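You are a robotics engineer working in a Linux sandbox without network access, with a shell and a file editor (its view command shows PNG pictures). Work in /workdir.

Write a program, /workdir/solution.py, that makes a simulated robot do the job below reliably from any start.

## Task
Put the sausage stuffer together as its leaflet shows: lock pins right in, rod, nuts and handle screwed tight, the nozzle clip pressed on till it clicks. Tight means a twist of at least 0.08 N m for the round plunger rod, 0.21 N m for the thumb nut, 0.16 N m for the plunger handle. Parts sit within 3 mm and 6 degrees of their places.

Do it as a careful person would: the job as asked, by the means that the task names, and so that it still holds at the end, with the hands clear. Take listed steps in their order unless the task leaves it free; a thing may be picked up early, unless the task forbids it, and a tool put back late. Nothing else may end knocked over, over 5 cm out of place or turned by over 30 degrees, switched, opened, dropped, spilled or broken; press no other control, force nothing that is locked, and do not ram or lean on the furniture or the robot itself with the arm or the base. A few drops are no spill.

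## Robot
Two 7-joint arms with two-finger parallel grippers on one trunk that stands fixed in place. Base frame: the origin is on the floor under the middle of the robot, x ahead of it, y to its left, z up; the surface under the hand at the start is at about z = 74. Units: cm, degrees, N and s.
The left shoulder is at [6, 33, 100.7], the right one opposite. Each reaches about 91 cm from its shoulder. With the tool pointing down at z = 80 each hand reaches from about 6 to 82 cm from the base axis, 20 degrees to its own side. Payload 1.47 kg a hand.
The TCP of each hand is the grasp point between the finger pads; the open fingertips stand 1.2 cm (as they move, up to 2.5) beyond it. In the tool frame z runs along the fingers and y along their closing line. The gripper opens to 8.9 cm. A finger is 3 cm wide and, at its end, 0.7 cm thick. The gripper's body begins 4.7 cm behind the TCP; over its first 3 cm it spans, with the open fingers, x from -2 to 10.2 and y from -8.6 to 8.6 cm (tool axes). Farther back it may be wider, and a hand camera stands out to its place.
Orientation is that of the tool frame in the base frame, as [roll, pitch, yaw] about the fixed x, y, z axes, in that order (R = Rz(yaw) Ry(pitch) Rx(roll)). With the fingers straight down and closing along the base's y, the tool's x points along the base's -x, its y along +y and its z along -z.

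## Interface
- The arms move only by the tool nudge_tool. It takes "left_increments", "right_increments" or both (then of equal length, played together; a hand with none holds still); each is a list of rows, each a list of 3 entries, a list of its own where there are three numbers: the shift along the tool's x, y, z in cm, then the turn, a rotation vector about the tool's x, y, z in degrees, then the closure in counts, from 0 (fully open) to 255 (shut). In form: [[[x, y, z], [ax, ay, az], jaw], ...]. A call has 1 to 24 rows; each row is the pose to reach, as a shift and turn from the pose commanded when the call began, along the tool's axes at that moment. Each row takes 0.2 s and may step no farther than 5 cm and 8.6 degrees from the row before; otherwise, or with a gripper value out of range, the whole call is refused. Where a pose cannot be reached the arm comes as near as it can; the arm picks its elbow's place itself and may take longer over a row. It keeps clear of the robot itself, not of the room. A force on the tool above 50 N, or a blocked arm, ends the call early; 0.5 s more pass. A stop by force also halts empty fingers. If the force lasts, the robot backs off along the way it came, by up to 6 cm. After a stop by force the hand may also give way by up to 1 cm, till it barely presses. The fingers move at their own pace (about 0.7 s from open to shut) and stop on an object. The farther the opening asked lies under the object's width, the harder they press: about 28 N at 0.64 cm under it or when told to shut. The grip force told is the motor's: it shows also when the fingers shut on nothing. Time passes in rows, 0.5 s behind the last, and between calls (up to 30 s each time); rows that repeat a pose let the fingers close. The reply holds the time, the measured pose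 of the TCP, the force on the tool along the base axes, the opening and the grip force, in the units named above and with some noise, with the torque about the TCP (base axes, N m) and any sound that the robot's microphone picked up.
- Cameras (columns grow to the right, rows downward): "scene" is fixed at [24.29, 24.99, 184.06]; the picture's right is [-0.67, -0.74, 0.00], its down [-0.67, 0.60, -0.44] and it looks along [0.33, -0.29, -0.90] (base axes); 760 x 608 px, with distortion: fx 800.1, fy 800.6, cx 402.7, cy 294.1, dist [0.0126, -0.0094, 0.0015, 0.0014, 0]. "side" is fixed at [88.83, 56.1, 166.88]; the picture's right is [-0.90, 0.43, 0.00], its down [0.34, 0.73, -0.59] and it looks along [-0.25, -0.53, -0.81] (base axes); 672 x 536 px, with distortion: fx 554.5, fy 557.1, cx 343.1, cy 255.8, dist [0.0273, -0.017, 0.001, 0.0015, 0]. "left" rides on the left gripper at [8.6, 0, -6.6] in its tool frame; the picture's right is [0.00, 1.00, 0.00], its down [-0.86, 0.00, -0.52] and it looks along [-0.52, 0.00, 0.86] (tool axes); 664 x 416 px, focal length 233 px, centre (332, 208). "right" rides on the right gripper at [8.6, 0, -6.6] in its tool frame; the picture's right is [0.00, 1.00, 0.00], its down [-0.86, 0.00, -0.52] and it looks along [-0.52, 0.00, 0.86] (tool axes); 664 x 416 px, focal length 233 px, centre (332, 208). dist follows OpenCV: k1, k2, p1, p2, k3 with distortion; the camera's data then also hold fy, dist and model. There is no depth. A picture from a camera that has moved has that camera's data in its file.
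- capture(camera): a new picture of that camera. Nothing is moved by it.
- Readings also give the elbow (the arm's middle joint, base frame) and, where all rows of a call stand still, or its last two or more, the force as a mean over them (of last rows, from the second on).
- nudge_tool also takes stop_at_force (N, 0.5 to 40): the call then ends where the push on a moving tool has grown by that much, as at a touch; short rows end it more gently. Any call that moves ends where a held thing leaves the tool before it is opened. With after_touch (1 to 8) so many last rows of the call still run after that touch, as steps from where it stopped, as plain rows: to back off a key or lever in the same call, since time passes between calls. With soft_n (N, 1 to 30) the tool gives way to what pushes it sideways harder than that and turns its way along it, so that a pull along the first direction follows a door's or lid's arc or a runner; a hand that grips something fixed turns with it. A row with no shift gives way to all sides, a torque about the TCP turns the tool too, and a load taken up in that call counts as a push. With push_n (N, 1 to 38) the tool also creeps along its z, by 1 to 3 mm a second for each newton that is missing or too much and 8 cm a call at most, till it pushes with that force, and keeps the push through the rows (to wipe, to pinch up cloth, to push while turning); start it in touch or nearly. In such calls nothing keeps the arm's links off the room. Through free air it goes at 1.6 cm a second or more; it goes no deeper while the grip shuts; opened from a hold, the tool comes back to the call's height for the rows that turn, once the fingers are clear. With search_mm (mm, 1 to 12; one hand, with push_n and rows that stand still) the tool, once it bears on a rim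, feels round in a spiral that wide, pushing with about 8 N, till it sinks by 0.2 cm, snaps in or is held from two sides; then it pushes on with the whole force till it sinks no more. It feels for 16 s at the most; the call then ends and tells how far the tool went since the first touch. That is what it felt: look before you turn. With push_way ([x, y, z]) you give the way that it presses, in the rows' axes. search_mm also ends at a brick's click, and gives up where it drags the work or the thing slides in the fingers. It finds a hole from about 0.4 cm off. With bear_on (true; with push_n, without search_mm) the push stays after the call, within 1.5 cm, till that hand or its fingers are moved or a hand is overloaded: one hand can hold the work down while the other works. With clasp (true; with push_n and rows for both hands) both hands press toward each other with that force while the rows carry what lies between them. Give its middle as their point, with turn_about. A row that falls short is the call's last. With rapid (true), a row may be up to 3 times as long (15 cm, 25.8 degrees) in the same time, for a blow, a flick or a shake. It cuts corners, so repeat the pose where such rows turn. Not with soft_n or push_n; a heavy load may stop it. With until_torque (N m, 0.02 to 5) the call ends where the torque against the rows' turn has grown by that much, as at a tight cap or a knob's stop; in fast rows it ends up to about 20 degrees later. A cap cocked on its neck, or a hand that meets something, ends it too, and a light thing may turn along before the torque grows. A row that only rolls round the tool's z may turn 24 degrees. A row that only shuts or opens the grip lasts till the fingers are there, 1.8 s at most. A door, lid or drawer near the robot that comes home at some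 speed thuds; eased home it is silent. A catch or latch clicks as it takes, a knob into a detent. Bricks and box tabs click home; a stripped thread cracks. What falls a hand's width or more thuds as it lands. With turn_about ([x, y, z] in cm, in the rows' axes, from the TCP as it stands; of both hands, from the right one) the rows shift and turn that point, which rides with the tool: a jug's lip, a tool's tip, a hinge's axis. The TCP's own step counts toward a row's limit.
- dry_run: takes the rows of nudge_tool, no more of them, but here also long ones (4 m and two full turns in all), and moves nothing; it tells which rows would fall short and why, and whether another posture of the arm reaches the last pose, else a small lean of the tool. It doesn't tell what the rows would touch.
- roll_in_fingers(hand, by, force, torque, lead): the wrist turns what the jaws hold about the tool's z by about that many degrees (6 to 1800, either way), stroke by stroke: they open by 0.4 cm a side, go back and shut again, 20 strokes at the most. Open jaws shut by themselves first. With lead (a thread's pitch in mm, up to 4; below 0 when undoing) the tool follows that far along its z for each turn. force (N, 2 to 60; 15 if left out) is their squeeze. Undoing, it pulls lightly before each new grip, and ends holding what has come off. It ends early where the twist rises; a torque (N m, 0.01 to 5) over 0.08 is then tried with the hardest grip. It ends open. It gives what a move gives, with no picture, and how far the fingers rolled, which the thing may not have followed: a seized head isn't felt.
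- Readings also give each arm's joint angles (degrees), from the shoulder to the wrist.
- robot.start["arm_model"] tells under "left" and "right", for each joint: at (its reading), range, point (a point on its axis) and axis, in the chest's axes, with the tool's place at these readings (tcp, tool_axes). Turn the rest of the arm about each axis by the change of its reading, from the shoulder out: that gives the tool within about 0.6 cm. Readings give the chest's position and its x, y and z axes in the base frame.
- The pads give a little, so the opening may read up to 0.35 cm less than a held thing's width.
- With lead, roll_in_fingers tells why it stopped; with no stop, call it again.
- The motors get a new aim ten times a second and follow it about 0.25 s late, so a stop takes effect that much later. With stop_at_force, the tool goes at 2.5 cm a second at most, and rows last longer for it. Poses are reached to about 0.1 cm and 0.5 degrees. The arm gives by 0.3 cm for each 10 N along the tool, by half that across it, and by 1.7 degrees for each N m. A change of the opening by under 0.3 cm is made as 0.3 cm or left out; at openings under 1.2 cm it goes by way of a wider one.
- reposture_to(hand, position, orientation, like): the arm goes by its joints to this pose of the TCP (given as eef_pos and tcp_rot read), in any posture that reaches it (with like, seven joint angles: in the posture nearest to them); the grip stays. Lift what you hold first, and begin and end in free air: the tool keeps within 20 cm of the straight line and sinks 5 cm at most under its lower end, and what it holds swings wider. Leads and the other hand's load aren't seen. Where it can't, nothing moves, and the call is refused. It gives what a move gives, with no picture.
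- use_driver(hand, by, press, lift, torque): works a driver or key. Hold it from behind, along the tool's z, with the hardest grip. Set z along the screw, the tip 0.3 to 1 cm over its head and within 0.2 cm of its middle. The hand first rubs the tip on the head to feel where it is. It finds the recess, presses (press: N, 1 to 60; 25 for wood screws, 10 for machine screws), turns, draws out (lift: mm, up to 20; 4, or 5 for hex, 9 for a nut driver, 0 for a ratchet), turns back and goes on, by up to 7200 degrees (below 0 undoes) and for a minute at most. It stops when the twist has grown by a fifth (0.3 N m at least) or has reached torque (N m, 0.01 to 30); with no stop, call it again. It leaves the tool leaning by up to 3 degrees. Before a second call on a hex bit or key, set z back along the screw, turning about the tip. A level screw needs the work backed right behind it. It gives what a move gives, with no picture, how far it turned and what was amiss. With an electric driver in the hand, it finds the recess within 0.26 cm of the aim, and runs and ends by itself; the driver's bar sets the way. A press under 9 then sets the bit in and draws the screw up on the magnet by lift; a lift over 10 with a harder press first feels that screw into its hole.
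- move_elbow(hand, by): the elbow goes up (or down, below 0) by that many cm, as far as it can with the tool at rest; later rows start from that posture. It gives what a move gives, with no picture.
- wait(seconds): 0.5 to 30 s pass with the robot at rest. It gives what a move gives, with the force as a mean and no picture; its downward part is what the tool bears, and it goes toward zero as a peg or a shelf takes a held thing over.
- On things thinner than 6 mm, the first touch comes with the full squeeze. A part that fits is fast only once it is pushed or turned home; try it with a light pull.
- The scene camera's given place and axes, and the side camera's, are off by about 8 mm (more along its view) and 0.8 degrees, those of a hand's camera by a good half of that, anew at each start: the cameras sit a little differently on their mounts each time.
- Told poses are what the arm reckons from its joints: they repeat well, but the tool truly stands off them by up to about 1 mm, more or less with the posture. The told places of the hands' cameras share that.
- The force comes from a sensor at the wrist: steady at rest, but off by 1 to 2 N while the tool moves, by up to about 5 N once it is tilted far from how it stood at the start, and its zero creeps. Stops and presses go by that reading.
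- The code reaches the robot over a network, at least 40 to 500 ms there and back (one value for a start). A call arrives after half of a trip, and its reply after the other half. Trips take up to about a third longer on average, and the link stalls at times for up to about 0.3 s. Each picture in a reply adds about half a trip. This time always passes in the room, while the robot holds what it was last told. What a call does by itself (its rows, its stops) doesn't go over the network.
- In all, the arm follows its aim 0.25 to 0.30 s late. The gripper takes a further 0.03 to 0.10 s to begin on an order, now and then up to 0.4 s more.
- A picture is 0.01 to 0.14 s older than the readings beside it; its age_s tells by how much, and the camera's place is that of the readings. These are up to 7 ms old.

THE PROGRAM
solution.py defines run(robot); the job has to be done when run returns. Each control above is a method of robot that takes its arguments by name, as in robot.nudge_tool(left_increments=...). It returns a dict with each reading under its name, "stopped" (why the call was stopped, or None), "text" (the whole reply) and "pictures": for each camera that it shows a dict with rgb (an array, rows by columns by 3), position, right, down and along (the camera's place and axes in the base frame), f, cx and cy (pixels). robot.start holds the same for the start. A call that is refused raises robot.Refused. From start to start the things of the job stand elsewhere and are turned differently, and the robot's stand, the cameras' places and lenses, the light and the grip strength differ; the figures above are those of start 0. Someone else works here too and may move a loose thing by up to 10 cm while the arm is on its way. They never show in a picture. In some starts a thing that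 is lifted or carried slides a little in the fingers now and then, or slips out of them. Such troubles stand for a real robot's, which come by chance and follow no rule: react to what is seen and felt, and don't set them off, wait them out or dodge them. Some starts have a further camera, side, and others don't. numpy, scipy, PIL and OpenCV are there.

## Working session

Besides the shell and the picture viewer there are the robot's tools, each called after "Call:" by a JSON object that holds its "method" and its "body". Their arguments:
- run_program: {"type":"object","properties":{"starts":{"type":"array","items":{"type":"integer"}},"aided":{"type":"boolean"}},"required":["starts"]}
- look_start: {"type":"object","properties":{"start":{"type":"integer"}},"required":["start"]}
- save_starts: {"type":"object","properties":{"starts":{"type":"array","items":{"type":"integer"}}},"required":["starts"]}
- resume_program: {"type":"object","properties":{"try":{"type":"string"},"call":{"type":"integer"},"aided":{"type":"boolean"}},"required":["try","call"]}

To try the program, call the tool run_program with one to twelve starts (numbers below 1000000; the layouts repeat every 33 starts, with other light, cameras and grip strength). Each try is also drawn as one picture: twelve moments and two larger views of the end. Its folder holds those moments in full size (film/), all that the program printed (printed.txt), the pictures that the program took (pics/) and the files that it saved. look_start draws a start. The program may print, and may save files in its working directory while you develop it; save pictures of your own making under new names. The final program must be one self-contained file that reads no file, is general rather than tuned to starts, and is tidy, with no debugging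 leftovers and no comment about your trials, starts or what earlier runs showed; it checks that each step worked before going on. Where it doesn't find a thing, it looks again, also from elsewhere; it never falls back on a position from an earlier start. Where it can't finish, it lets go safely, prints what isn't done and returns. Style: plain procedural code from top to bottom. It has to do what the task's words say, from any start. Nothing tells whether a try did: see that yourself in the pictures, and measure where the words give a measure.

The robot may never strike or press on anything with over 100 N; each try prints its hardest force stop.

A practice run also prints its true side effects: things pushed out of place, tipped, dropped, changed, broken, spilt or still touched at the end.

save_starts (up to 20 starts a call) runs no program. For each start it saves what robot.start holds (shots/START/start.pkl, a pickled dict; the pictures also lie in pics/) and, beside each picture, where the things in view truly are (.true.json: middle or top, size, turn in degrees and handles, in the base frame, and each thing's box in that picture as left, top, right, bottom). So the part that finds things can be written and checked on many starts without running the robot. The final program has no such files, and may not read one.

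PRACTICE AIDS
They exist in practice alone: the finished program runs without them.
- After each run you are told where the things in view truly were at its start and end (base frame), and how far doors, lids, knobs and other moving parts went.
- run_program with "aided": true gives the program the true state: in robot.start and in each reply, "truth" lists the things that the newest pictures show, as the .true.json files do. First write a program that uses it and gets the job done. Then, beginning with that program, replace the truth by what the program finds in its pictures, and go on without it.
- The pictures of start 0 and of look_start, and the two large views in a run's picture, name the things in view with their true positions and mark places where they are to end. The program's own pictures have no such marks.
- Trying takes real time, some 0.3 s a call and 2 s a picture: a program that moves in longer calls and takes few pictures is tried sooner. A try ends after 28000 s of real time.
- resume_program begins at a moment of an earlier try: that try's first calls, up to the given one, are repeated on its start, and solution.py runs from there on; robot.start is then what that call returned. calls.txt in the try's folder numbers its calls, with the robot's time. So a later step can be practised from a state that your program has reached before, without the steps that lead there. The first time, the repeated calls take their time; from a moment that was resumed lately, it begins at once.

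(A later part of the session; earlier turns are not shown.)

```bash
cd /workdir && wc -l src/* && cat src/00_head* src/20_parts* src/40_motion*
```

```text
    17 src/00_head.py
   227 src/10_geom.py
   109 src/20_parts.py
   153 src/25_arm.py
   152 src/30_vision.py
   258 src/40_motion.py
   115 src/50_sight.py
   229 src/60_grasp.py
    54 src/65_survey.py
   200 src/66_locate.py
   308 src/70_handling.py
   311 src/80_steps.py
   127 src/90_run.py
  2260 total
"""Assemble the sausage stuffer in the order of its leaflet.

Every part is described by a few boxes and tubes. The hand cameras find the parts by
fitting these shapes to the edges in their pictures, and the same shapes keep the
hands and arms clear of things. Units: cm, degrees, N. Poses are 4 x 4 matrices.
"""
import contextlib
import functools
import itertools

import cv2
import numpy as np
from scipy.spatial.transform import Rotation

HANDS = ("left", "right")
OTHER = {"left": "right", "right": "left"}
X, Y, Z = np.eye(3)


# ---------------------------------------------------------------- the kit
# Each part's axes lie as the base's do once it is fitted: z up, x away from the nozzle.

BENCH = 74.0
FORWARD, BACKWARD = turn(y=90), turn(y=-90)
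SIDES = (1, -1)


def both_sides(model):
    return joined(model, moved(model, turn(z=180)))


def base_shape():
    pieces = [box((-6.6, 6.6), (-10.8, 10.8), (0.24, 1.5), RED, 0.55), box((-6.6, 6.6), (-10.8, 10.8), (0, 1.0)),
              tube(4.7, 1.5, 6.0, RED), tube(4.0, 6.0, 7.4, STEEL, chamfer=0.21), spot(1.07, 7.4),
              patch((-6.1, -4.46), (-9.12, -4.08), 1.5), box((-5.0, -4.0), (-2.39, 2.39), (1.5, 5.7), RED),
              moved(spot(0.86, 5.0), shift(z=3.8) @ BACKWARD)]
    socket = joined(box((-1.2, 1.2), (-1.2, 1.2), (1.5, 4.8), RED), patch((-0.73, 0.73), (-0.73, 0.73), 4.8),
                    moved(spot(0.31, 1.2), shift(z=3.6) @ BACKWARD))
    for side in SIDES:
        pieces += [moved(socket, shift(y=8.2 * side)), box((-6.0, -5.52), (1.25 * side, 2.39 * side), (1.5, 5.7), RED),
                   box((-5.52, -5.0), (1.9 * side, 2.39 * side), (1.5, 5.7), RED)]
    return joined(*pieces)


def leaflet_shape():
    """A leaning board on a flat foot. Only its lower edges stand out from what is behind it."""
    board = moved(box((0, 0.3), (-21.5, 21.5), (0, 30.7), WHITE), shift(z=0.2) @ turn(y=31))
    return joined(dict(board, edges=board["edges"][board["edges"][:, 2] < 7]), box((0, 18), (-21.5, 21.5), (0, 0.3)), box((9, 18), (-20, 20), (0, 13)))


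def rack_shape():
    cup = joined(box((-1.37, 1.37), (-1.37, 1.37), (0.8, 4.0), STEEL), patch((-0.84, 0.84), (-0.84, 0.84), 4.0))
    return joined(box((-3.44, 3.44), (-7.45, 7.45), (0, 0.8), STEEL), *(moved(cup, shift(y=y)) for y in (-5, 0, 5)))


SHAPES = {
    "base": base_shape(),
    "gasket": tube(4.72, 0, 0.58, YELLOW, bore=4.09),
    "piston": joined(tube(3.96, 0.05, 0.98, WHITE), tube(3.25, 0.98, 2.0, WHITE, chamfer=0.17), tube(1.2, 2.0, 3.37, WHITE),
                     tube(0.25, 3.37, 4.55, STEEL)),
    "seal": tube(4.0, 0, 0.78, BLUE, bore=3.33),
    "rod": joined(tube(0.7, 0, 11.4, STEEL), tube(0.25, 11.4, 12.7, STEEL)),
    "barrel": tube(4.35, 0, 10.0, STEEL, bore=4.07),
    "post": joined(box((-0.7, 0.7), (-0.7, 0.7), (0, 16.45), STEEL), tube(0.4, 16.45, 19.05, STEEL, chamfer=0.1),
                   both_sides(moved(spot(0.3, 0.7), shift(z=2.1) @ BACKWARD))),
    "pin": moved(joined(hexagon(1.63, 0, 2.0, YELLOW), tube(0.2, 2.0, 5.0, STEEL)), FORWARD),
    "crossbar": joined(box((-1.6, 1.6), (-9.8, 9.8), (0, 1.38), RED, 0.06), spot(0.8, 1.38),
                       both_sides(moved(spot(0.5, 1.38), shift(y=8.2)))),
    "nut": joined(tube(1.47, 0.55, 1.77, BLACK), tube(0.94, 0, 0.55, BLACK), spot(0.41, 1.77), spot(0.41, 0, -1)),
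    "handle": joined(box((-1.02, 1.02), (-4.75, 4.75), (1.42, 3.14), BLACK, 0.4), tube(1.08, 0, 1.42, BLACK), spot(0.31, 0, -1),
                     both_sides(box((-1.0, 1.0), (2.93, 4.75), (0, 1.42), BLACK, 0.48))),
    "nozzle": moved(joined(tube(1.8, 0, 0.42, WHITE), tube(1.18, 0.42, 9.22, WHITE, top=0.835), spot(0.65, 9.22)), BACKWARD),
    "clip": joined(box((-0.69, 0.69), (-2.95, 2.95), (0, 1.38), BLACK, 0.14), both_sides(box((-0.66, 0.66), (2.49, 2.95), (-1.39, 0), BLACK))),
    "rack": rack_shape(),
    "leaflet": leaflet_shape(),
    "unknown": joined(box((28, 100), (-54, 54), (0, 22)), box((74, 100), (-35, 35), (0, 32))),
    "missing": tube(14, -30, 0),
    "rails": both_sides(box((1.3, 2.1), (-11.0, 11.0), (0, 1.2))),
    "cradle": joined(box((-7.7, 0.3), (-2.0, 2.0), (0, 0.6)), *(box((x - 0.4, x + 0.4), (-1.8, 1.8), (0, 2.6)) for x in (-1.1, -6.9))),
}
IN_RACK = {"post 1": shift(0, 5, 0.8), "rod": shift(0, 0, 0.8), "post 2": shift(0, -5, 0.8)}
SHAPES["full_rack"] = joined(SHAPES["rack"], *(moved(SHAPES[name.split()[0]], pose) for name, pose in IN_RACK.items()))

SEATS = {
    "base": np.eye(4), "gasket": shift(z=6.0), "piston": shift(z=7.4), "seal": shift(z=8.4), "rod": shift(z=10.8), "barrel": shift(z=6.58),
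    "post 1": shift(0, 8.2, 1.5), "post 2": shift(0, -8.2, 1.5), "pin 1": shift(-3.2, 8.2, 3.6), "pin 2": shift(-3.2, -8.2, 3.6),
    "crossbar": shift(z=17.95), "nut 1": shift(0, 8.2, 19.33), "nut 2": shift(0, -8.2, 19.33), "handle": shift(z=22.2),
    "nozzle": shift(-5.05, 0, 3.8), "clip": shift(-5.48, 0, 5.76),
}

STEPS = ("gasket", "piston", "seal", "rod", "barrel", "post 2", "post 1", "pin 1", "pin 2", "crossbar", "nut 1", "nut 2", "handle", "nozzle", "clip")

ROUND = [turn(z=angle) for angle in range(0, 360, 15)]
TWO_WAYS = [np.eye(4), turn(z=180)]
SYMMETRIES = {"gasket": ROUND, "piston": ROUND, "seal": ROUND, "rod": ROUND, "barrel": ROUND, "nut": ROUND, "base": ROUND,
              "post": TWO_WAYS, "crossbar": TWO_WAYS, "handle": TWO_WAYS, "clip": TWO_WAYS, "full_rack": TWO_WAYS,
              "pin": [turn(x=angle) for angle in range(0, 360, 60)], "nozzle": [turn(x=angle) for angle in range(0, 360, 30)]}

# The ways in which a part can lie on the bench, as rotation vectors, the handiest first.
RESTS = {"rod": [(0, 90, 0), (0, 0, 0)], "post": [(0, 90, 0), (0, 0, 0)], "nozzle": [(0, -6, 0), (0, 90, 0)],
         "handle": [(0, 0, 0), (0, 90, 0), (0, 180, 0)], "clip": [(0, 90, 0), (0, 0, 0), (0, 180, 0)],
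         "nut": [(0, 0, 0), (0, 90, 0), (0, 180, 0)], "barrel": [(0, 0, 0), (0, 90, 0)], "crossbar": [(0, 0, 0), (0, 90, 0)],
         "piston": [(0, 0, 0), (0, 143, 0)]}


def kind_of(name):
    return name.split()[0]


def shape_of(name):
    return SHAPES[kind_of(name)]


def middle_of(name):
    edges = shape_of(name)["edges"][:, :3]
    return (edges.min(0) + edges.max(0)) / 2


def resting(name, pose):
    """The pose of a part that is turned so and lies on the bench with its middle over the origin."""
    middle = apply(pose, middle_of(name))
    return shift(-middle[0], -middle[1], BENCH - apply(pose, part_skin(kind_of(name))[:, :3])[:, 2].min()) @ pose


def rests_of(name):
    return [resting(name, turn(*angles)) for angles in RESTS.get(kind_of(name), [(0, 0, 0)])]


# ---------------------------------------------------------------- what is known, and moving about

link = {}        # the robot
sounds = []      # what the microphone has picked up
arms = {}        # for each hand its latest readings and the pose that it was told to hold
places = {}      # the pose of each thing that lies or stands somewhere
held = {}        # for each hand with a part in it, the part's name and its pose in the tool's frame
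lost = {}        # for each part whose place is not known, where it was last
fitted = []      # the parts that are on the base
tried = []       # the grips that have been tried in this step, so that another one is preferred next


class Trouble(Exception):
    """A step did not go as planned."""


def take_readings(reply):
    for hand in HANDS:
        pose = shift(*reply[hand + "_eef_pos"])
        pose[:3, :3] = Rotation.from_euler("xyz", reply[hand + "_tcp_rot"], degrees=True).as_matrix()
        arms.setdefault(hand, {"aim": pose, "jaw": 0, "crept": False}).update(
            pose=pose, joints=np.array(reply[hand + "_joint angles"]), width=reply[hand + "_grip_width"],
            squeeze=reply[hand + "_grip_force"], force=np.array(reply[hand + "_wrist_force"]), torque=np.array(reply[hand + "_torque"]))


def order(control, **arguments):
    reply = getattr(link["robot"], control)(**arguments)
    take_readings(reply)
    sounds.append(str(reply.get("heard", "")))
    return reply


def note_lost(name, pose):
    lost[name] = apply(pose, middle_of(name))
    if name != "base":
        places.pop(name, None)


def check_loads():
    """Notice a part that has slipped out of the fingers."""
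    for hand, (name, grip) in list(held.items()):
        if arms[hand]["jaw"] == 255 and arms[hand]["width"] < 0.5 * arms[hand]["gripped"]:
            del held[hand]
            note_lost(name, arms[hand]["pose"] @ grip)
            raise Trouble(f"the {name} slipped out of the fingers")


def nudge(hand, steps, **options):
    """Play rows of six numbers each, counted from the pose that the hand was told to hold."""
    arm = arms[hand]
    rows = [[[float(value) for value in step[:3]], [float(value) for value in step[3:]], arm["jaw"]] for step in steps]
    reply = order("nudge_tool", **{hand + "_increments": rows}, **options)
    arm["aim"] = stepped(arm["aim"], steps[-1])
    miss = abs(step_between(arm["aim"], arm["pose"]))
    if reply["stopped"] or arm["crept"] or "push_n" in options or any("out of reach" in key for key in reply) or miss[3:].max() > 4:
        arm["aim"] = arm["pose"]
    arm["stopped"] = bool(reply["stopped"])
    arm["crept"] = "push_n" in options or (arm["crept"] and not np.any(steps))
    check_loads()
    return reply


def glide(hand, goal, pace=2.0, **options):
    """Move the tool in a straight line, by at most pace cm a row. Returns whether it got there."""
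    for _ in range(12):
        step, crept = step_between(arms[hand]["aim"], goal), arms[hand]["crept"]
        count = int(max(np.linalg.norm(step[:3]) / pace, np.linalg.norm(step[3:]) / 6)) + 1
        stopped = nudge(hand, [step * row / count for row in range(1, min(count, 24) + 1)], **options)["stopped"]
        if stopped and "left the tool" not in stopped:
            return False
        if count <= 24 and not stopped and not crept:
            break
    return np.linalg.norm(arms[hand]["pose"][:3, 3] - goal[:3, 3]) < 0.8


def set_jaws(hand, width):
    arms[hand]["jaw"] = int(np.clip(round(255 * (1 - width / WIDEST)), 0, 255))
    return nudge(hand, [np.zeros(6)])


def hand_solids(hand, tool):
    """The hand and what it holds."""
    width = arms[hand]["width"]
    load = [moved(shape_of(held[hand][0]), held[hand][1])] if hand in held else []
    return moved_solids(joined(pad_shape(width), linkage_shape(width), HOUSING, *load)["solids"], tool)


def arm_solids(hand):
    (tool,), (balls,) = forward(hand, arms[hand]["joints"])
    elbow, wrist = balls[0, :3], balls[-1, :3]
    forearm = moved(tube(7, -6, np.linalg.norm(wrist - elbow) + 6), aimed(elbow, wrist - elbow, (0, 1, 0)))
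    return np.vstack([hand_solids(hand, tool), joined(forearm, moved(joined(CAMERA, tube(5.5, -30, -15)), tool))["solids"]])


def solids_of(names):
    return np.vstack([np.zeros((0, 17))] + [moved_solids(shape_of(name)["solids"], places[name]) for name in names])


def obstacles(*without):
    return np.vstack([ROOM["solids"], solids_of(name for name in places if name not in without)])


def housing_gap(solids, tool):
    """Thin things are taken as stouter than they are, so that none slips between the balls of the skin."""
    stout = solids.copy()
    stout[:, [12, 13, 15]] = np.maximum(solids[:, [12, 13, 15]], 0.9)
    return gap(stout, placed(HOUSING_SKIN, tool))


def hand_gap(solids, tool, width):
    return min(gap(solids, placed(finger_skin(round(width, 1)), tool)), housing_gap(solids, tool))


def arm_gap(hand, posture, solids):
    """The room round the whole arm, with its load, in this posture."""
    (tool,), (balls,) = forward(hand, posture)
    load = [gap(solids, placed(part_skin(kind_of(held[hand][0])), tool @ held[hand][1]))] if hand in held else []
    return min(hand_gap(solids, tool, arms[hand]["width"]), gap(solids, balls), *load)


def best_posture(hand, tool, solids=None, like=None, onward=()):
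    """The least awkward posture for a pose and for moving on from it to the onward poses, and its cost.

    With like, one that is near that posture.
    """
    postures = postures_for(hand, tool)
    costs, ways, best = strain(hand, postures), [postures], (None, np.inf)
    for further in (postures_for(hand, pose) for pose in onward):
        if not len(further):
            return best
        apart = np.linalg.norm(postures[:, None] - further, axis=2)
        ways.append(further[apart.argmin(1)])
        costs = np.maximum(costs, strain(hand, ways[-1]) + np.where(apart.min(1) > 45, np.inf, 0))
    if like is not None:
        costs = 0.1 * costs + (((postures - like) / 30) ** 2).sum(1)
    for index in np.argsort(costs)[:60:3]:
        if costs[index] >= best[1]:
            break
        space = 4.0 if solids is None else gap(solids, np.vstack(forward(hand, [way[index] for way in ways])[1]))
        if space > 0.5 * len(onward) and costs[index] + (4 - space) / 2 < best[1]:
            best = postures[index], costs[index] + (4 - space) / 2
    return best


def raised(hand, posture, height, aside=(0, 0)):
    """A like posture with the tool higher up, drawn in as far as the arm's reach demands."""
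    tool = shift(*aside, height) @ forward(hand, posture)[0][0]
    while spare_reach(hand, tool) < 2 and tool[0, 3] > 25:
        tool = shift(*unit((SHOULDERS[hand] - tool[:3, 3]) * (1, 1, 0))) @ tool
    higher = best_posture(hand, tool, like=posture)[0]
    return posture if higher is None else higher


def route_risk(hand, route, solids):
    """By how much the arm lacks the room that it should have on its way through these postures."""
    way = np.vstack([np.linspace(one, two, int(abs(two - one).max() / 2.5) + 2) for one, two in zip(route, route[1:])])
    tools = forward(hand, way)[0]
    ends = [(0.8 * arm_gap(hand, way[end], solids), tools[end, :3, 3]) for end in (0, -1)]
    beside = wall_room(hand, way)
    if (beside < np.minimum(1.8, beside[0] - 0.05 + 0.15 * abs(way - way[0])[:, :4].max(1))).any():
        return np.inf
    risk, skip = 0.0, 0
    for posture, tool in zip(way, tools):
        skip -= 1
        if skip < 0:
            need = min(2.5, *(min(space, 1.0) + 0.12 * np.linalg.norm(tool[:3, 3] - place) for space, place in ends))
            space = arm_gap(hand, posture, solids)
            risk, skip = max(risk, need - space), int(space >= 4)
        if risk > 3:
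            break
    return risk


def way_out(hand, posture, solids):
    """The posture in the open that is easiest to get to from one that is hemmed in."""
    options = [raised(hand, posture, height, reach * turn(z=angle)[:2, 0]) for height, reach in ((6, 9), (14, 7), (20, 12)) for angle in range(0, 360, 45)]
    return min(options, key=lambda option: route_risk(hand, [posture, option], solids) - 0.3 * arm_gap(hand, option, solids))


def routes(hand, start, end, solids):
    """Lists of postures that lead from one to another, the simplest first."""
    yield [start, end]
    for height in (0, 7, 14):
        yield [start, raised(hand, (start + end) / 2, height), end]
    for height in (6, 12, 20, 28):
        one, two = raised(hand, start, height), raised(hand, end, height)
        yield from ([start, one, end], [start, two, end], [start, one, two, end], [start, one, raised(hand, (one + two) / 2, 8), two, end])
    one, two = way_out(hand, start, solids), way_out(hand, end, solids)
    yield from ([start, one, two, end], *([start, one, raised(hand, (one + two) / 2, height), two, end] for height in (0, 8, 16)))
    for spread in np.random.default_rng(len(tried)).normal(size=(150, 7)):
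        via = np.clip((one + two) / 2 + spread * (20, 15, 25, 15, 20, 20, 10), LOWEST + 8, HIGHEST - 8)
        if forward(hand, via)[0][0, 0, 3] > 28 and via[3] > 30:
            yield [start, one, via, two, end]


def swings_wide(hand, posture):
    """Whether the tool would stray from the straight line by more than the robot allows on the way to a posture."""
    way = forward(hand, np.linspace(arms[hand]["joints"], posture, 15))[0][:, :3, 3]
    return np.linalg.norm(way - np.linspace(way[0], way[-1], 15), axis=1).max() > 15 or way[:, 2].min() < way[[0, -1], 2].min() - 3.5


def repose(hand, tool, posture):
    """Go by the joints to a pose; where the robot would refuse that, in shorter stages."""
    angles = Rotation.from_matrix(tool[:3, :3]).as_euler("xyz", degrees=True)
    reply = None
    if not swings_wide(hand, posture):
        with contextlib.suppress(link["robot"].Refused):
            reply = order("reposture_to", hand=hand, position=tool[:3, 3].tolist(), orientation=angles.tolist(), like=posture.tolist())
    if reply is None and abs(posture - arms[hand]["joints"]).max() > 25:
        middle = (posture + arms[hand]["joints"]) / 2
        repose(hand, forward(hand, middle)[0][0], middle)
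        return repose(hand, tool, posture)
    blocked = reply["stopped"] if reply else not glide(hand, tool, stop_at_force=10)
    blocked = blocked or np.linalg.norm(arms[hand]["force"]) > 14
    arms[hand].update(aim=arms[hand]["pose"] if blocked else tool, crept=False)
    check_loads()
    if blocked:
        raise Trouble(f"the {hand} arm met something on its way")


def tuck_in(hand):
    """Swing the elbow away from the wall while the tool stays where it is."""
    postures = postures_for(hand, arms[hand]["pose"])
    postures = postures[wall_room(hand, postures) > 4]
    repose(hand, arms[hand]["pose"], postures[np.linalg.norm(postures - arms[hand]["joints"], axis=1).argmin()])


def travel(hand, tool, posture=None):
    """Bring the tool to a pose in free air, round whatever is in the way."""
    if wall_room(hand, arms[hand]["joints"])[0] < 1.5:
        tuck_in(hand)
    solids = np.vstack([obstacles(), arm_solids(OTHER[hand])])
    end = best_posture(hand, tool, solids, posture)[0]
    if end is None or arm_gap(hand, end, solids) < 0:
        raise Trouble(f"the {hand} arm cannot reach where it should go")
    best = np.inf, None
    for route in routes(hand, arms[hand]["joints"], end, solids):
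        best = min(best, (route_risk(hand, route, solids), route), key=lambda pair: pair[0])
        if best[0] <= 0:
            break
    if best[0] > 1.5:
        raise Trouble(f"the {hand} arm has no clear way")
    for via in best[1][1:-1]:
        repose(hand, forward(hand, via)[0][0], via)
    repose(hand, tool, end)


def rest_pose(hand):
    return shift(34, 31 if hand == "left" else -27, 104) @ turn(z=180) @ DOWN


def make_way_for(hand):
    """Send the other arm back to its own side."""
    other = OTHER[hand]
    if np.linalg.norm(arms[other]["pose"][:3, 3] - rest_pose(other)[:3, 3]) > 2:
        travel(other, rest_pose(other))
```

```bash
cd /workdir && cat src/80_steps*
```

```text
# ---------------------------------------------------------------- bringing a part to its seat

GUIDES = {"seal": ["piston"], "rod": ["piston"], "crossbar": ["post 1", "post 2"], "nut 1": ["post 1"], "nut 2": ["post 2"], "handle": ["rod"]}
ASIDE = {"crossbar": 4.5, "handle": 3.0, "nut": 2.5, "clip": 1.8}      # held so far aside, the part does not hide where it goes
ENTERED = {"rod": 1.3, "nut": 1.2, "handle": 1.3, "clip": 0.95}      # so far from its seat, the part is surely on its way in


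def load_pose(hand):
    return arms[hand]["pose"] @ held[hand][1]


def bring(hand, pose, pace, **options):
    """Glide so that the part in the hand comes to a pose."""
    return glide(hand, pose @ inverse(held[hand][1]), pace, **options)


def guided_seat(name):
    """A part's seat, shifted as far as the parts that it goes on to stand off theirs."""
    offsets = [places[guide][:3, 3] - seat_of(guide)[:3, 3] for guide in GUIDES.get(name, ["base"])]
    return shift(*np.mean(offsets, axis=0)[:2]) @ seat_of(name)


def line_up(hand, name):
    """Hold a part just short of where it goes in. Returns its goal, as this hand's camera sees it, and the way in."""
    kind, way = kind_of(name), places["base"][:3, :3] @ way_of(name)
    _, goal, posture = seating(hand, name, grip_of(hand))
    if goal is None:
        raise Trouble(f"the {name} lies badly in the fingers")
    on_seat = inverse(seat_of(name)) @ goal
    entry = TRAVELS[kind] - SHORT.get(kind, 0)
    side = (goal @ inverse(held[hand][1]))[:3, 1] * (1, 1, 0)
    side = places["base"][:3, 0] if kind == "clip" else side
    side = ASIDE.get(kind, 0) * side * (-1 if side @ (goal[:3, 3] - SHOULDERS[hand]) > 0 else 1)
    travel(hand, shift(*side - max(entry + 2, 2.5) * way) @ goal @ inverse(held[hand][1]), posture)
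    hover = -max((2.7 if kind == "barrel" else entry) + 0.7, 0.7) * way
    for attempt in range(4):
        view = look(hand)
        if check_grip(view):
            raise Trouble(f"the {name} has slid in the fingers")
        if (attempt == 0 or name not in GUIDES) and 0 < refit_machine(view) < 0.3:
            note_lost("base", places["base"])
            raise Trouble("the base is not where it was")
        for guide in GUIDES.get(name, ()) if attempt == 0 or kind not in ASIDE else ():
            refit_top(guide, view)
        goal = guided_seat(name) @ on_seat
        error = step_between(shift(*hover) @ goal, load_pose(hand))
        if attempt and np.linalg.norm(error[:3]) < 0.3:
            break
        if not bring(hand, shift(*hover) @ goal, 0.8, stop_at_force=5):
            raise Trouble(f"the {name} met something on its way")
    bring(hand, shift(*hover) @ goal, 0.8, stop_at_force=5)
    return goal, way


def insert(hand, name):
    """Put the part in the hand on its seat, feeling round for the way in where it catches."""
    kind = kind_of(name)
    goal, way = line_up(hand, name)
    bring(hand, shift(*(0 if kind in SHORT else 0.3) * way) @ goal, 0.15, stop_at_force=4)
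    for width in (3, 5, None):
        if (goal[:3, 3] - load_pose(hand)[:3, 3]) @ way < ENTERED.get(kind, 0.4):
            return
        if width and kind not in ("gasket", "seal", "piston"):
            nudge(hand, [np.zeros(6)] * 2, push_n=8, search_mm=width, push_way=(way @ arms[hand]["aim"][:3, :3]).tolist())
    raise Trouble(f"the {name} did not go in")


def held_by_thread(hand, hanging):
    """Press the part in the hand on, then pull at it lightly. The force that it hung with before is given."""
    start = arms[hand]["aim"]
    nudge(hand, [np.array([0, 0, sink, 0, 0, 0]) for sink in (0.15, 0.15, 0, -0.3, -0.3, -0.3, -0.3, -0.3)])
    pull = hanging - arms[hand]["force"][2]
    glide(hand, start)
    return pull > 1.2


def start_thread(hand, name):
    """Set the part in the hand on its stud. Where it lands on the stud's end, try round about."""
    kind, (goal, _) = kind_of(name), line_up(hand, name)
    hanging = arms[hand]["force"][2]
    for offset in [(0, 0)] + [radius * turn(z=angle)[:2, 0] for radius, first in ((0.16, 0), (0.32, 30)) for angle in range(first, 360, 60)]:
        bring(hand, shift(*offset, TRAVELS[kind] + 0.3) @ goal, 0.4, stop_at_force=8)
        bring(hand, shift(*offset, 0.2) @ goal, 0.15, stop_at_force=4)
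        if load_pose(hand)[2, 3] - goal[2, 3] < TRAVELS[kind] - 0.15 and held_by_thread(hand, hanging):
            arms[hand]["threaded"] = True
            return
    raise Trouble(f"the {name} did not go on to its thread")


def entered(name, pose):
    """Whether a part that lies so is on its seat or well on its way in."""
    kind, offset = kind_of(name), inverse(seat_of(name)) @ pose
    short = -offset[:3, 3] @ way_of(name)
    aside = np.linalg.norm(offset[:3, 3] + short * way_of(name))
    upright = angle_between(offset[:3, :3] @ way_of(name), way_of(name)) < (15 if kind in SHORT else 6)
    return upright and aside < 0.7 and -0.6 < short < ENTERED.get(kind, 0.4) + SHORT.get(kind, 0)


def note_fitted(name):
    places[name] = guided_seat(name)
    fitted.extend({name} - set(fitted))


def seen_on_seat(hand, name, spread=(0.25, 0.25, 0.25, 3, 3, 0)):
    """Look at a fitted part. Returns its pose in the axes of its seat, and how well the picture shows it."""
    view = look(hand)
    refit_machine(view)
    pose, share = refit(name, [view], spread)
    return inverse(seat_of(name)) @ pose, share


def press(hand, tool, posture, back, force):
    """Push with the fingers from the offset back towards a pose. Returns how far short of it they stop."""
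    make_way_for(hand)
    travel(hand, shift(*back) @ tool, posture)
    glide(hand, shift(*-(0.3 + 0.03 * force) * unit(back)) @ tool, 0.2, stop_at_force=force)
    short = (arms[hand]["pose"][:3, 3] - tool[:3, 3]) @ unit(back)
    glide(hand, shift(*back + 1.5 * Z) @ tool, 0.8)
    return short


def level_ring(hand, name):
    """Press a ring down where it has caught on its way."""
    thickness, width = {"gasket": (0.58, 8.35), "seal": (0.78, 6.75)}[name]
    for _ in range(4):
        pose, share = seen_on_seat(hand, name)
        if share < 0.35 or np.hypot(*pose[:2, 3]) > 1.0:
            break
        if pose[2, 3] + width / 2 * np.hypot(*pose[:2, 2]) < 0.3:
            return
        top = seat_of(name) @ shift(*pose[:2, 3], thickness + fingertip(width)) @ turn(z=heading(pose[:3, 2]))
        tools = [(abs(wrapped(angle - 90, 180)) / 15, top @ turn(z=angle) @ DOWN) for angle in range(0, 360, 30)]
        hand, tool, posture = choose_touch(tools, 3 * Z, width, [name, "piston", "base"])
        set_jaws(hand, width)
        press(hand, tool, posture, 3 * Z, 7)
    fitted.remove(name)
    note_lost(name, places[name])
    raise Trouble(f"the {name} does not lie on its seat")


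def push_pin_home(name):
    """The fingers that hold a pin cannot follow it right in, so a fingertip pushes it the rest of the way."""
    seat = seat_of(name)
    tools = [(abs(swing) / 30 + abs(tilt - 35) / 30, seat @ turn(z=swing) @ DOWN @ turn(y=-tilt) @ shift(1.5, 0, -fingertip(0)))
             for tilt in (25, 35, 45) for swing in (0, 20, -20)]
    hand, tool, posture = choose_touch(tools, -3 * seat[:3, 0], 0, [name])
    set_jaws(hand, 0)
    for force, height in ((8, 0), (14, 0.3), (14, -0.3)):
        if press(hand, shift(z=height) @ tool, posture, -3 * seat[:3, 0], force) < 0.35:
            return
    raise Trouble(f"the {name} does not go right in")


def press_clip(hand):
    """If the clip has not clicked under the fingers that held it, press it on with a fingertip."""
    top = seat_of("clip") @ shift(0.2, 0, 1.38)
    tools = [(abs(tilt - 35) / 20, top @ shift(z=0.7 * np.sin(np.radians(tilt))) @ turn(y=-tilt) @ DOWN @ turn(z=spin) @ shift(z=-fingertip(0)))
             for tilt in (35, 45, 55) for spin in (90, -90)]
    for force in (30, 38, None):
        if any("snap" in sound or "click" in sound for sound in sounds):
            return hand
        if force:
            hand, tool, posture = choose_touch(tools, 2 * Z - places["base"][:3, 0] / 4, 0, ["clip"])
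            set_jaws(hand, 0)
            press(hand, tool, posture, 2 * Z - places["base"][:3, 0] / 4, force)
    raise Trouble("the clip does not click")


# ---------------------------------------------------------------- screwing

TIGHT = {"rod": 0.08, "nut": 0.21, "handle": 0.16}
PITCH = {"rod": 0.1, "nut": 0.125, "handle": 0.1}
ROLL_LIMIT = 160
GIVE = 0.05         # cm that the arm gives along the tool for each newton


def rolled(hand):
    """How far the last joint stands from the middle of its range; clockwise seen from above counts up."""
    return SIGNS[hand][6] * arms[hand]["joints"][6]


def roll(hand, angle, sink=0.0, pace=23.5, **options):
    count = int(np.ceil(abs(angle) / pace)) or 1
    return nudge(hand, [np.array([0, 0, sink, 0, 0, angle]) * row / count for row in range(1, count + 1)], **options)


def twist(hand):
    return arms[hand]["torque"][2]


def upright(hand, place):
    """The tool's pose at a place, pointing straight down and turned as it is now."""
    return aimed(place, -Z, arms[hand]["aim"][:3, 0])


def regrip(hand, name, place, back):
    """Open the fingers, turn the wrist back and close them again. Returns the twist that is read with no load."""
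    clear = 2.4 if name == "handle" else 0.7 * arms[hand]["crept"]
    set_jaws(hand, arms[hand]["gripped"] + 1.3)
    if clear:
        glide(hand, upright(hand, place + clear * Z), 1.3)
    roll(hand, -back)
    unloaded = twist(hand)
    there = glide(hand, upright(hand, place), 0.7, stop_at_force=8)
    if there:
        set_jaws(hand, 0)
    if not there or abs(arms[hand]["width"] - arms[hand]["gripped"]) > 0.45:
        raise Trouble(f"the fingers lost their hold on the {name}")
    return unloaded


def tighten(hand, name, place):
    """Turn on in small steps till the twist is well above what is asked, or the fingers slip above it."""
    unloaded, twists = regrip(hand, name, place, max(0, rolled(hand) - 40)), [0.0]
    for _ in range(18):
        nudge(hand, [np.array([0, 0, 0, 0, 0, 4.0])] * 2)
        twists.append(twist(hand) - unloaded)
        if np.mean(twists[-2:]) > 1.5 * TIGHT[kind_of(name)]:
            return True
    return np.mean(twists[-6:]) > 1.15 * TIGHT[kind_of(name)]


def tighten_handle(hand, place):
    """Nothing holds the plunger but the piston's friction, so the fingertips press on the handle as they turn it.

    The handle ends along the crossbar. Returns whether it is tight.
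    """
    top = place + (load_pose(hand)[2, 3] + 3.14 + fingertip(6) - arms[hand]["pose"][2, 3]) * Z
    left = (heading(load_pose(hand)[:3, 0]) - heading(places["base"][:3, 0]) - 50) % 180 + 50
    across, twists = 90, []
    set_jaws(hand, arms[hand]["gripped"] + 1.3)
    while left > 1:
        glide(hand, upright(hand, top + 0.8 * Z), 1.0)
        roll(hand, (rolled(hand) + across + ROLL_LIMIT) % 180 - ROLL_LIMIT - rolled(hand))
        set_jaws(hand, 6)
        unloaded, weightless = twist(hand), arms[hand]["force"][2]
        if glide(hand, upright(hand, top - 0.5 * Z), 0.2, stop_at_force=4):
            raise Trouble("the fingertips missed the handle")
        for _ in range(3):
            nudge(hand, [np.array([0, 0, GIVE * (25 + weightless - arms[hand]["force"][2]), 0, 0, 0])] * 2)
        angle = min(left, 130)
        for _ in range(4):
            roll(hand, angle / 4, pace=5)
            twists.append(twist(hand) - unloaded)
            if twists[-1] > 0.8:
                raise Trouble("the handle is caught on something")
        left, across = left - angle, 0
    glide(hand, upright(hand, top + 0.8 * Z), 0.5)
    roll(hand, 90 if rolled(hand) < 0 else -90)
    return np.mean(twists[-3:]) > 1.2 * TIGHT["handle"]


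def screw_tight(hand, name):
    """Screw on the part in the hand, which has entered its thread."""
    kind = kind_of(name)
    place = np.r_[load_pose(hand)[:2, 3], arms[hand]["pose"][2, 3]]
    lowest = place[2] + seat_of(name)[2, 3] - load_pose(hand)[2, 3] - 0.1
    for _ in range(26):
        back = rolled(hand) + ROLL_LIMIT
        regrip(hand, name, place, back // 180 * 180 if kind == "handle" else back)
        angle = min(ROLL_LIMIT - rolled(hand), 180 if kind == "handle" else 320)
        sink, before = PITCH[kind] * angle / 360, rolled(hand)
        if kind == "handle":
            nudge(hand, [np.array([0, 0, 8 * GIVE, 0, 0, 0])])
        stopped = roll(hand, angle, sink, until_torque=0.065)["stopped"]
        place[2] = max(lowest, place[2] - sink * (rolled(hand) - before) / angle)
        if (stopped or place[2] == lowest) and (tighten_handle(hand, place) if kind == "handle" else tighten(hand, name, place)):
            return
    raise Trouble(f"the {name} does not come tight")


def take_hold(name, hands):
    """Grip a screwed part again where it stands."""
    def room(hand, grip):
        return crowding(arm_solids(OTHER[hand]), [grip["tool"], grip["tool"] @ shift(z=-STANDOFF)], WIDEST) if on_axis(grip) else np.inf

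    grip = choose_grip(name, room, hands)
    if grip is None:
        raise Trouble(f"no hand can turn the {name}")
    grasp(name, grip, IN_AIR)
    note_grip(name, grip)
    arms[grip["hand"]]["threaded"] = True


def hold_piston(hand):
    """Grip the piston's hub so that the other hand has room to turn the rod."""
    sweep = moved_solids(joined(tube(4, 20, 23), tube(7.5, 23, 28), tube(11.5, 28, 60))["solids"], places["base"])
    grip = choose_grip("piston", lambda hand, grip: crowding(sweep, [grip["tool"]], grip["opening"]), [hand], ("seal",))
    if grip is None:
        raise Trouble("no hand can hold the piston")
    make_way_for(hand)
    grasp("piston", grip, (0.2, 0.2, 0.02, 0, 0, 0))


def centre_plunger(hand):
    """The barrel fits closely, so the plunger is lifted by its rod and set down in the very middle."""
    for _ in range(4):
        view = look(hand)
        refit_machine(view)
        refit_top("piston", view)
        offset = (places["piston"] - seat_of("piston"))[:2, 3]
        if np.linalg.norm(offset) < 0.11:
            break
        start = arms[hand]["aim"]
        glide(hand, shift(z=0.5) @ start)
        glide(hand, shift(*-offset, 0.5) @ start)
        glide(hand, shift(*-offset, -0.2) @ start, 0.15, stop_at_force=3)
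        places["piston"] = seat_of("piston")
    places["seal"] = guided_seat("seal")
```

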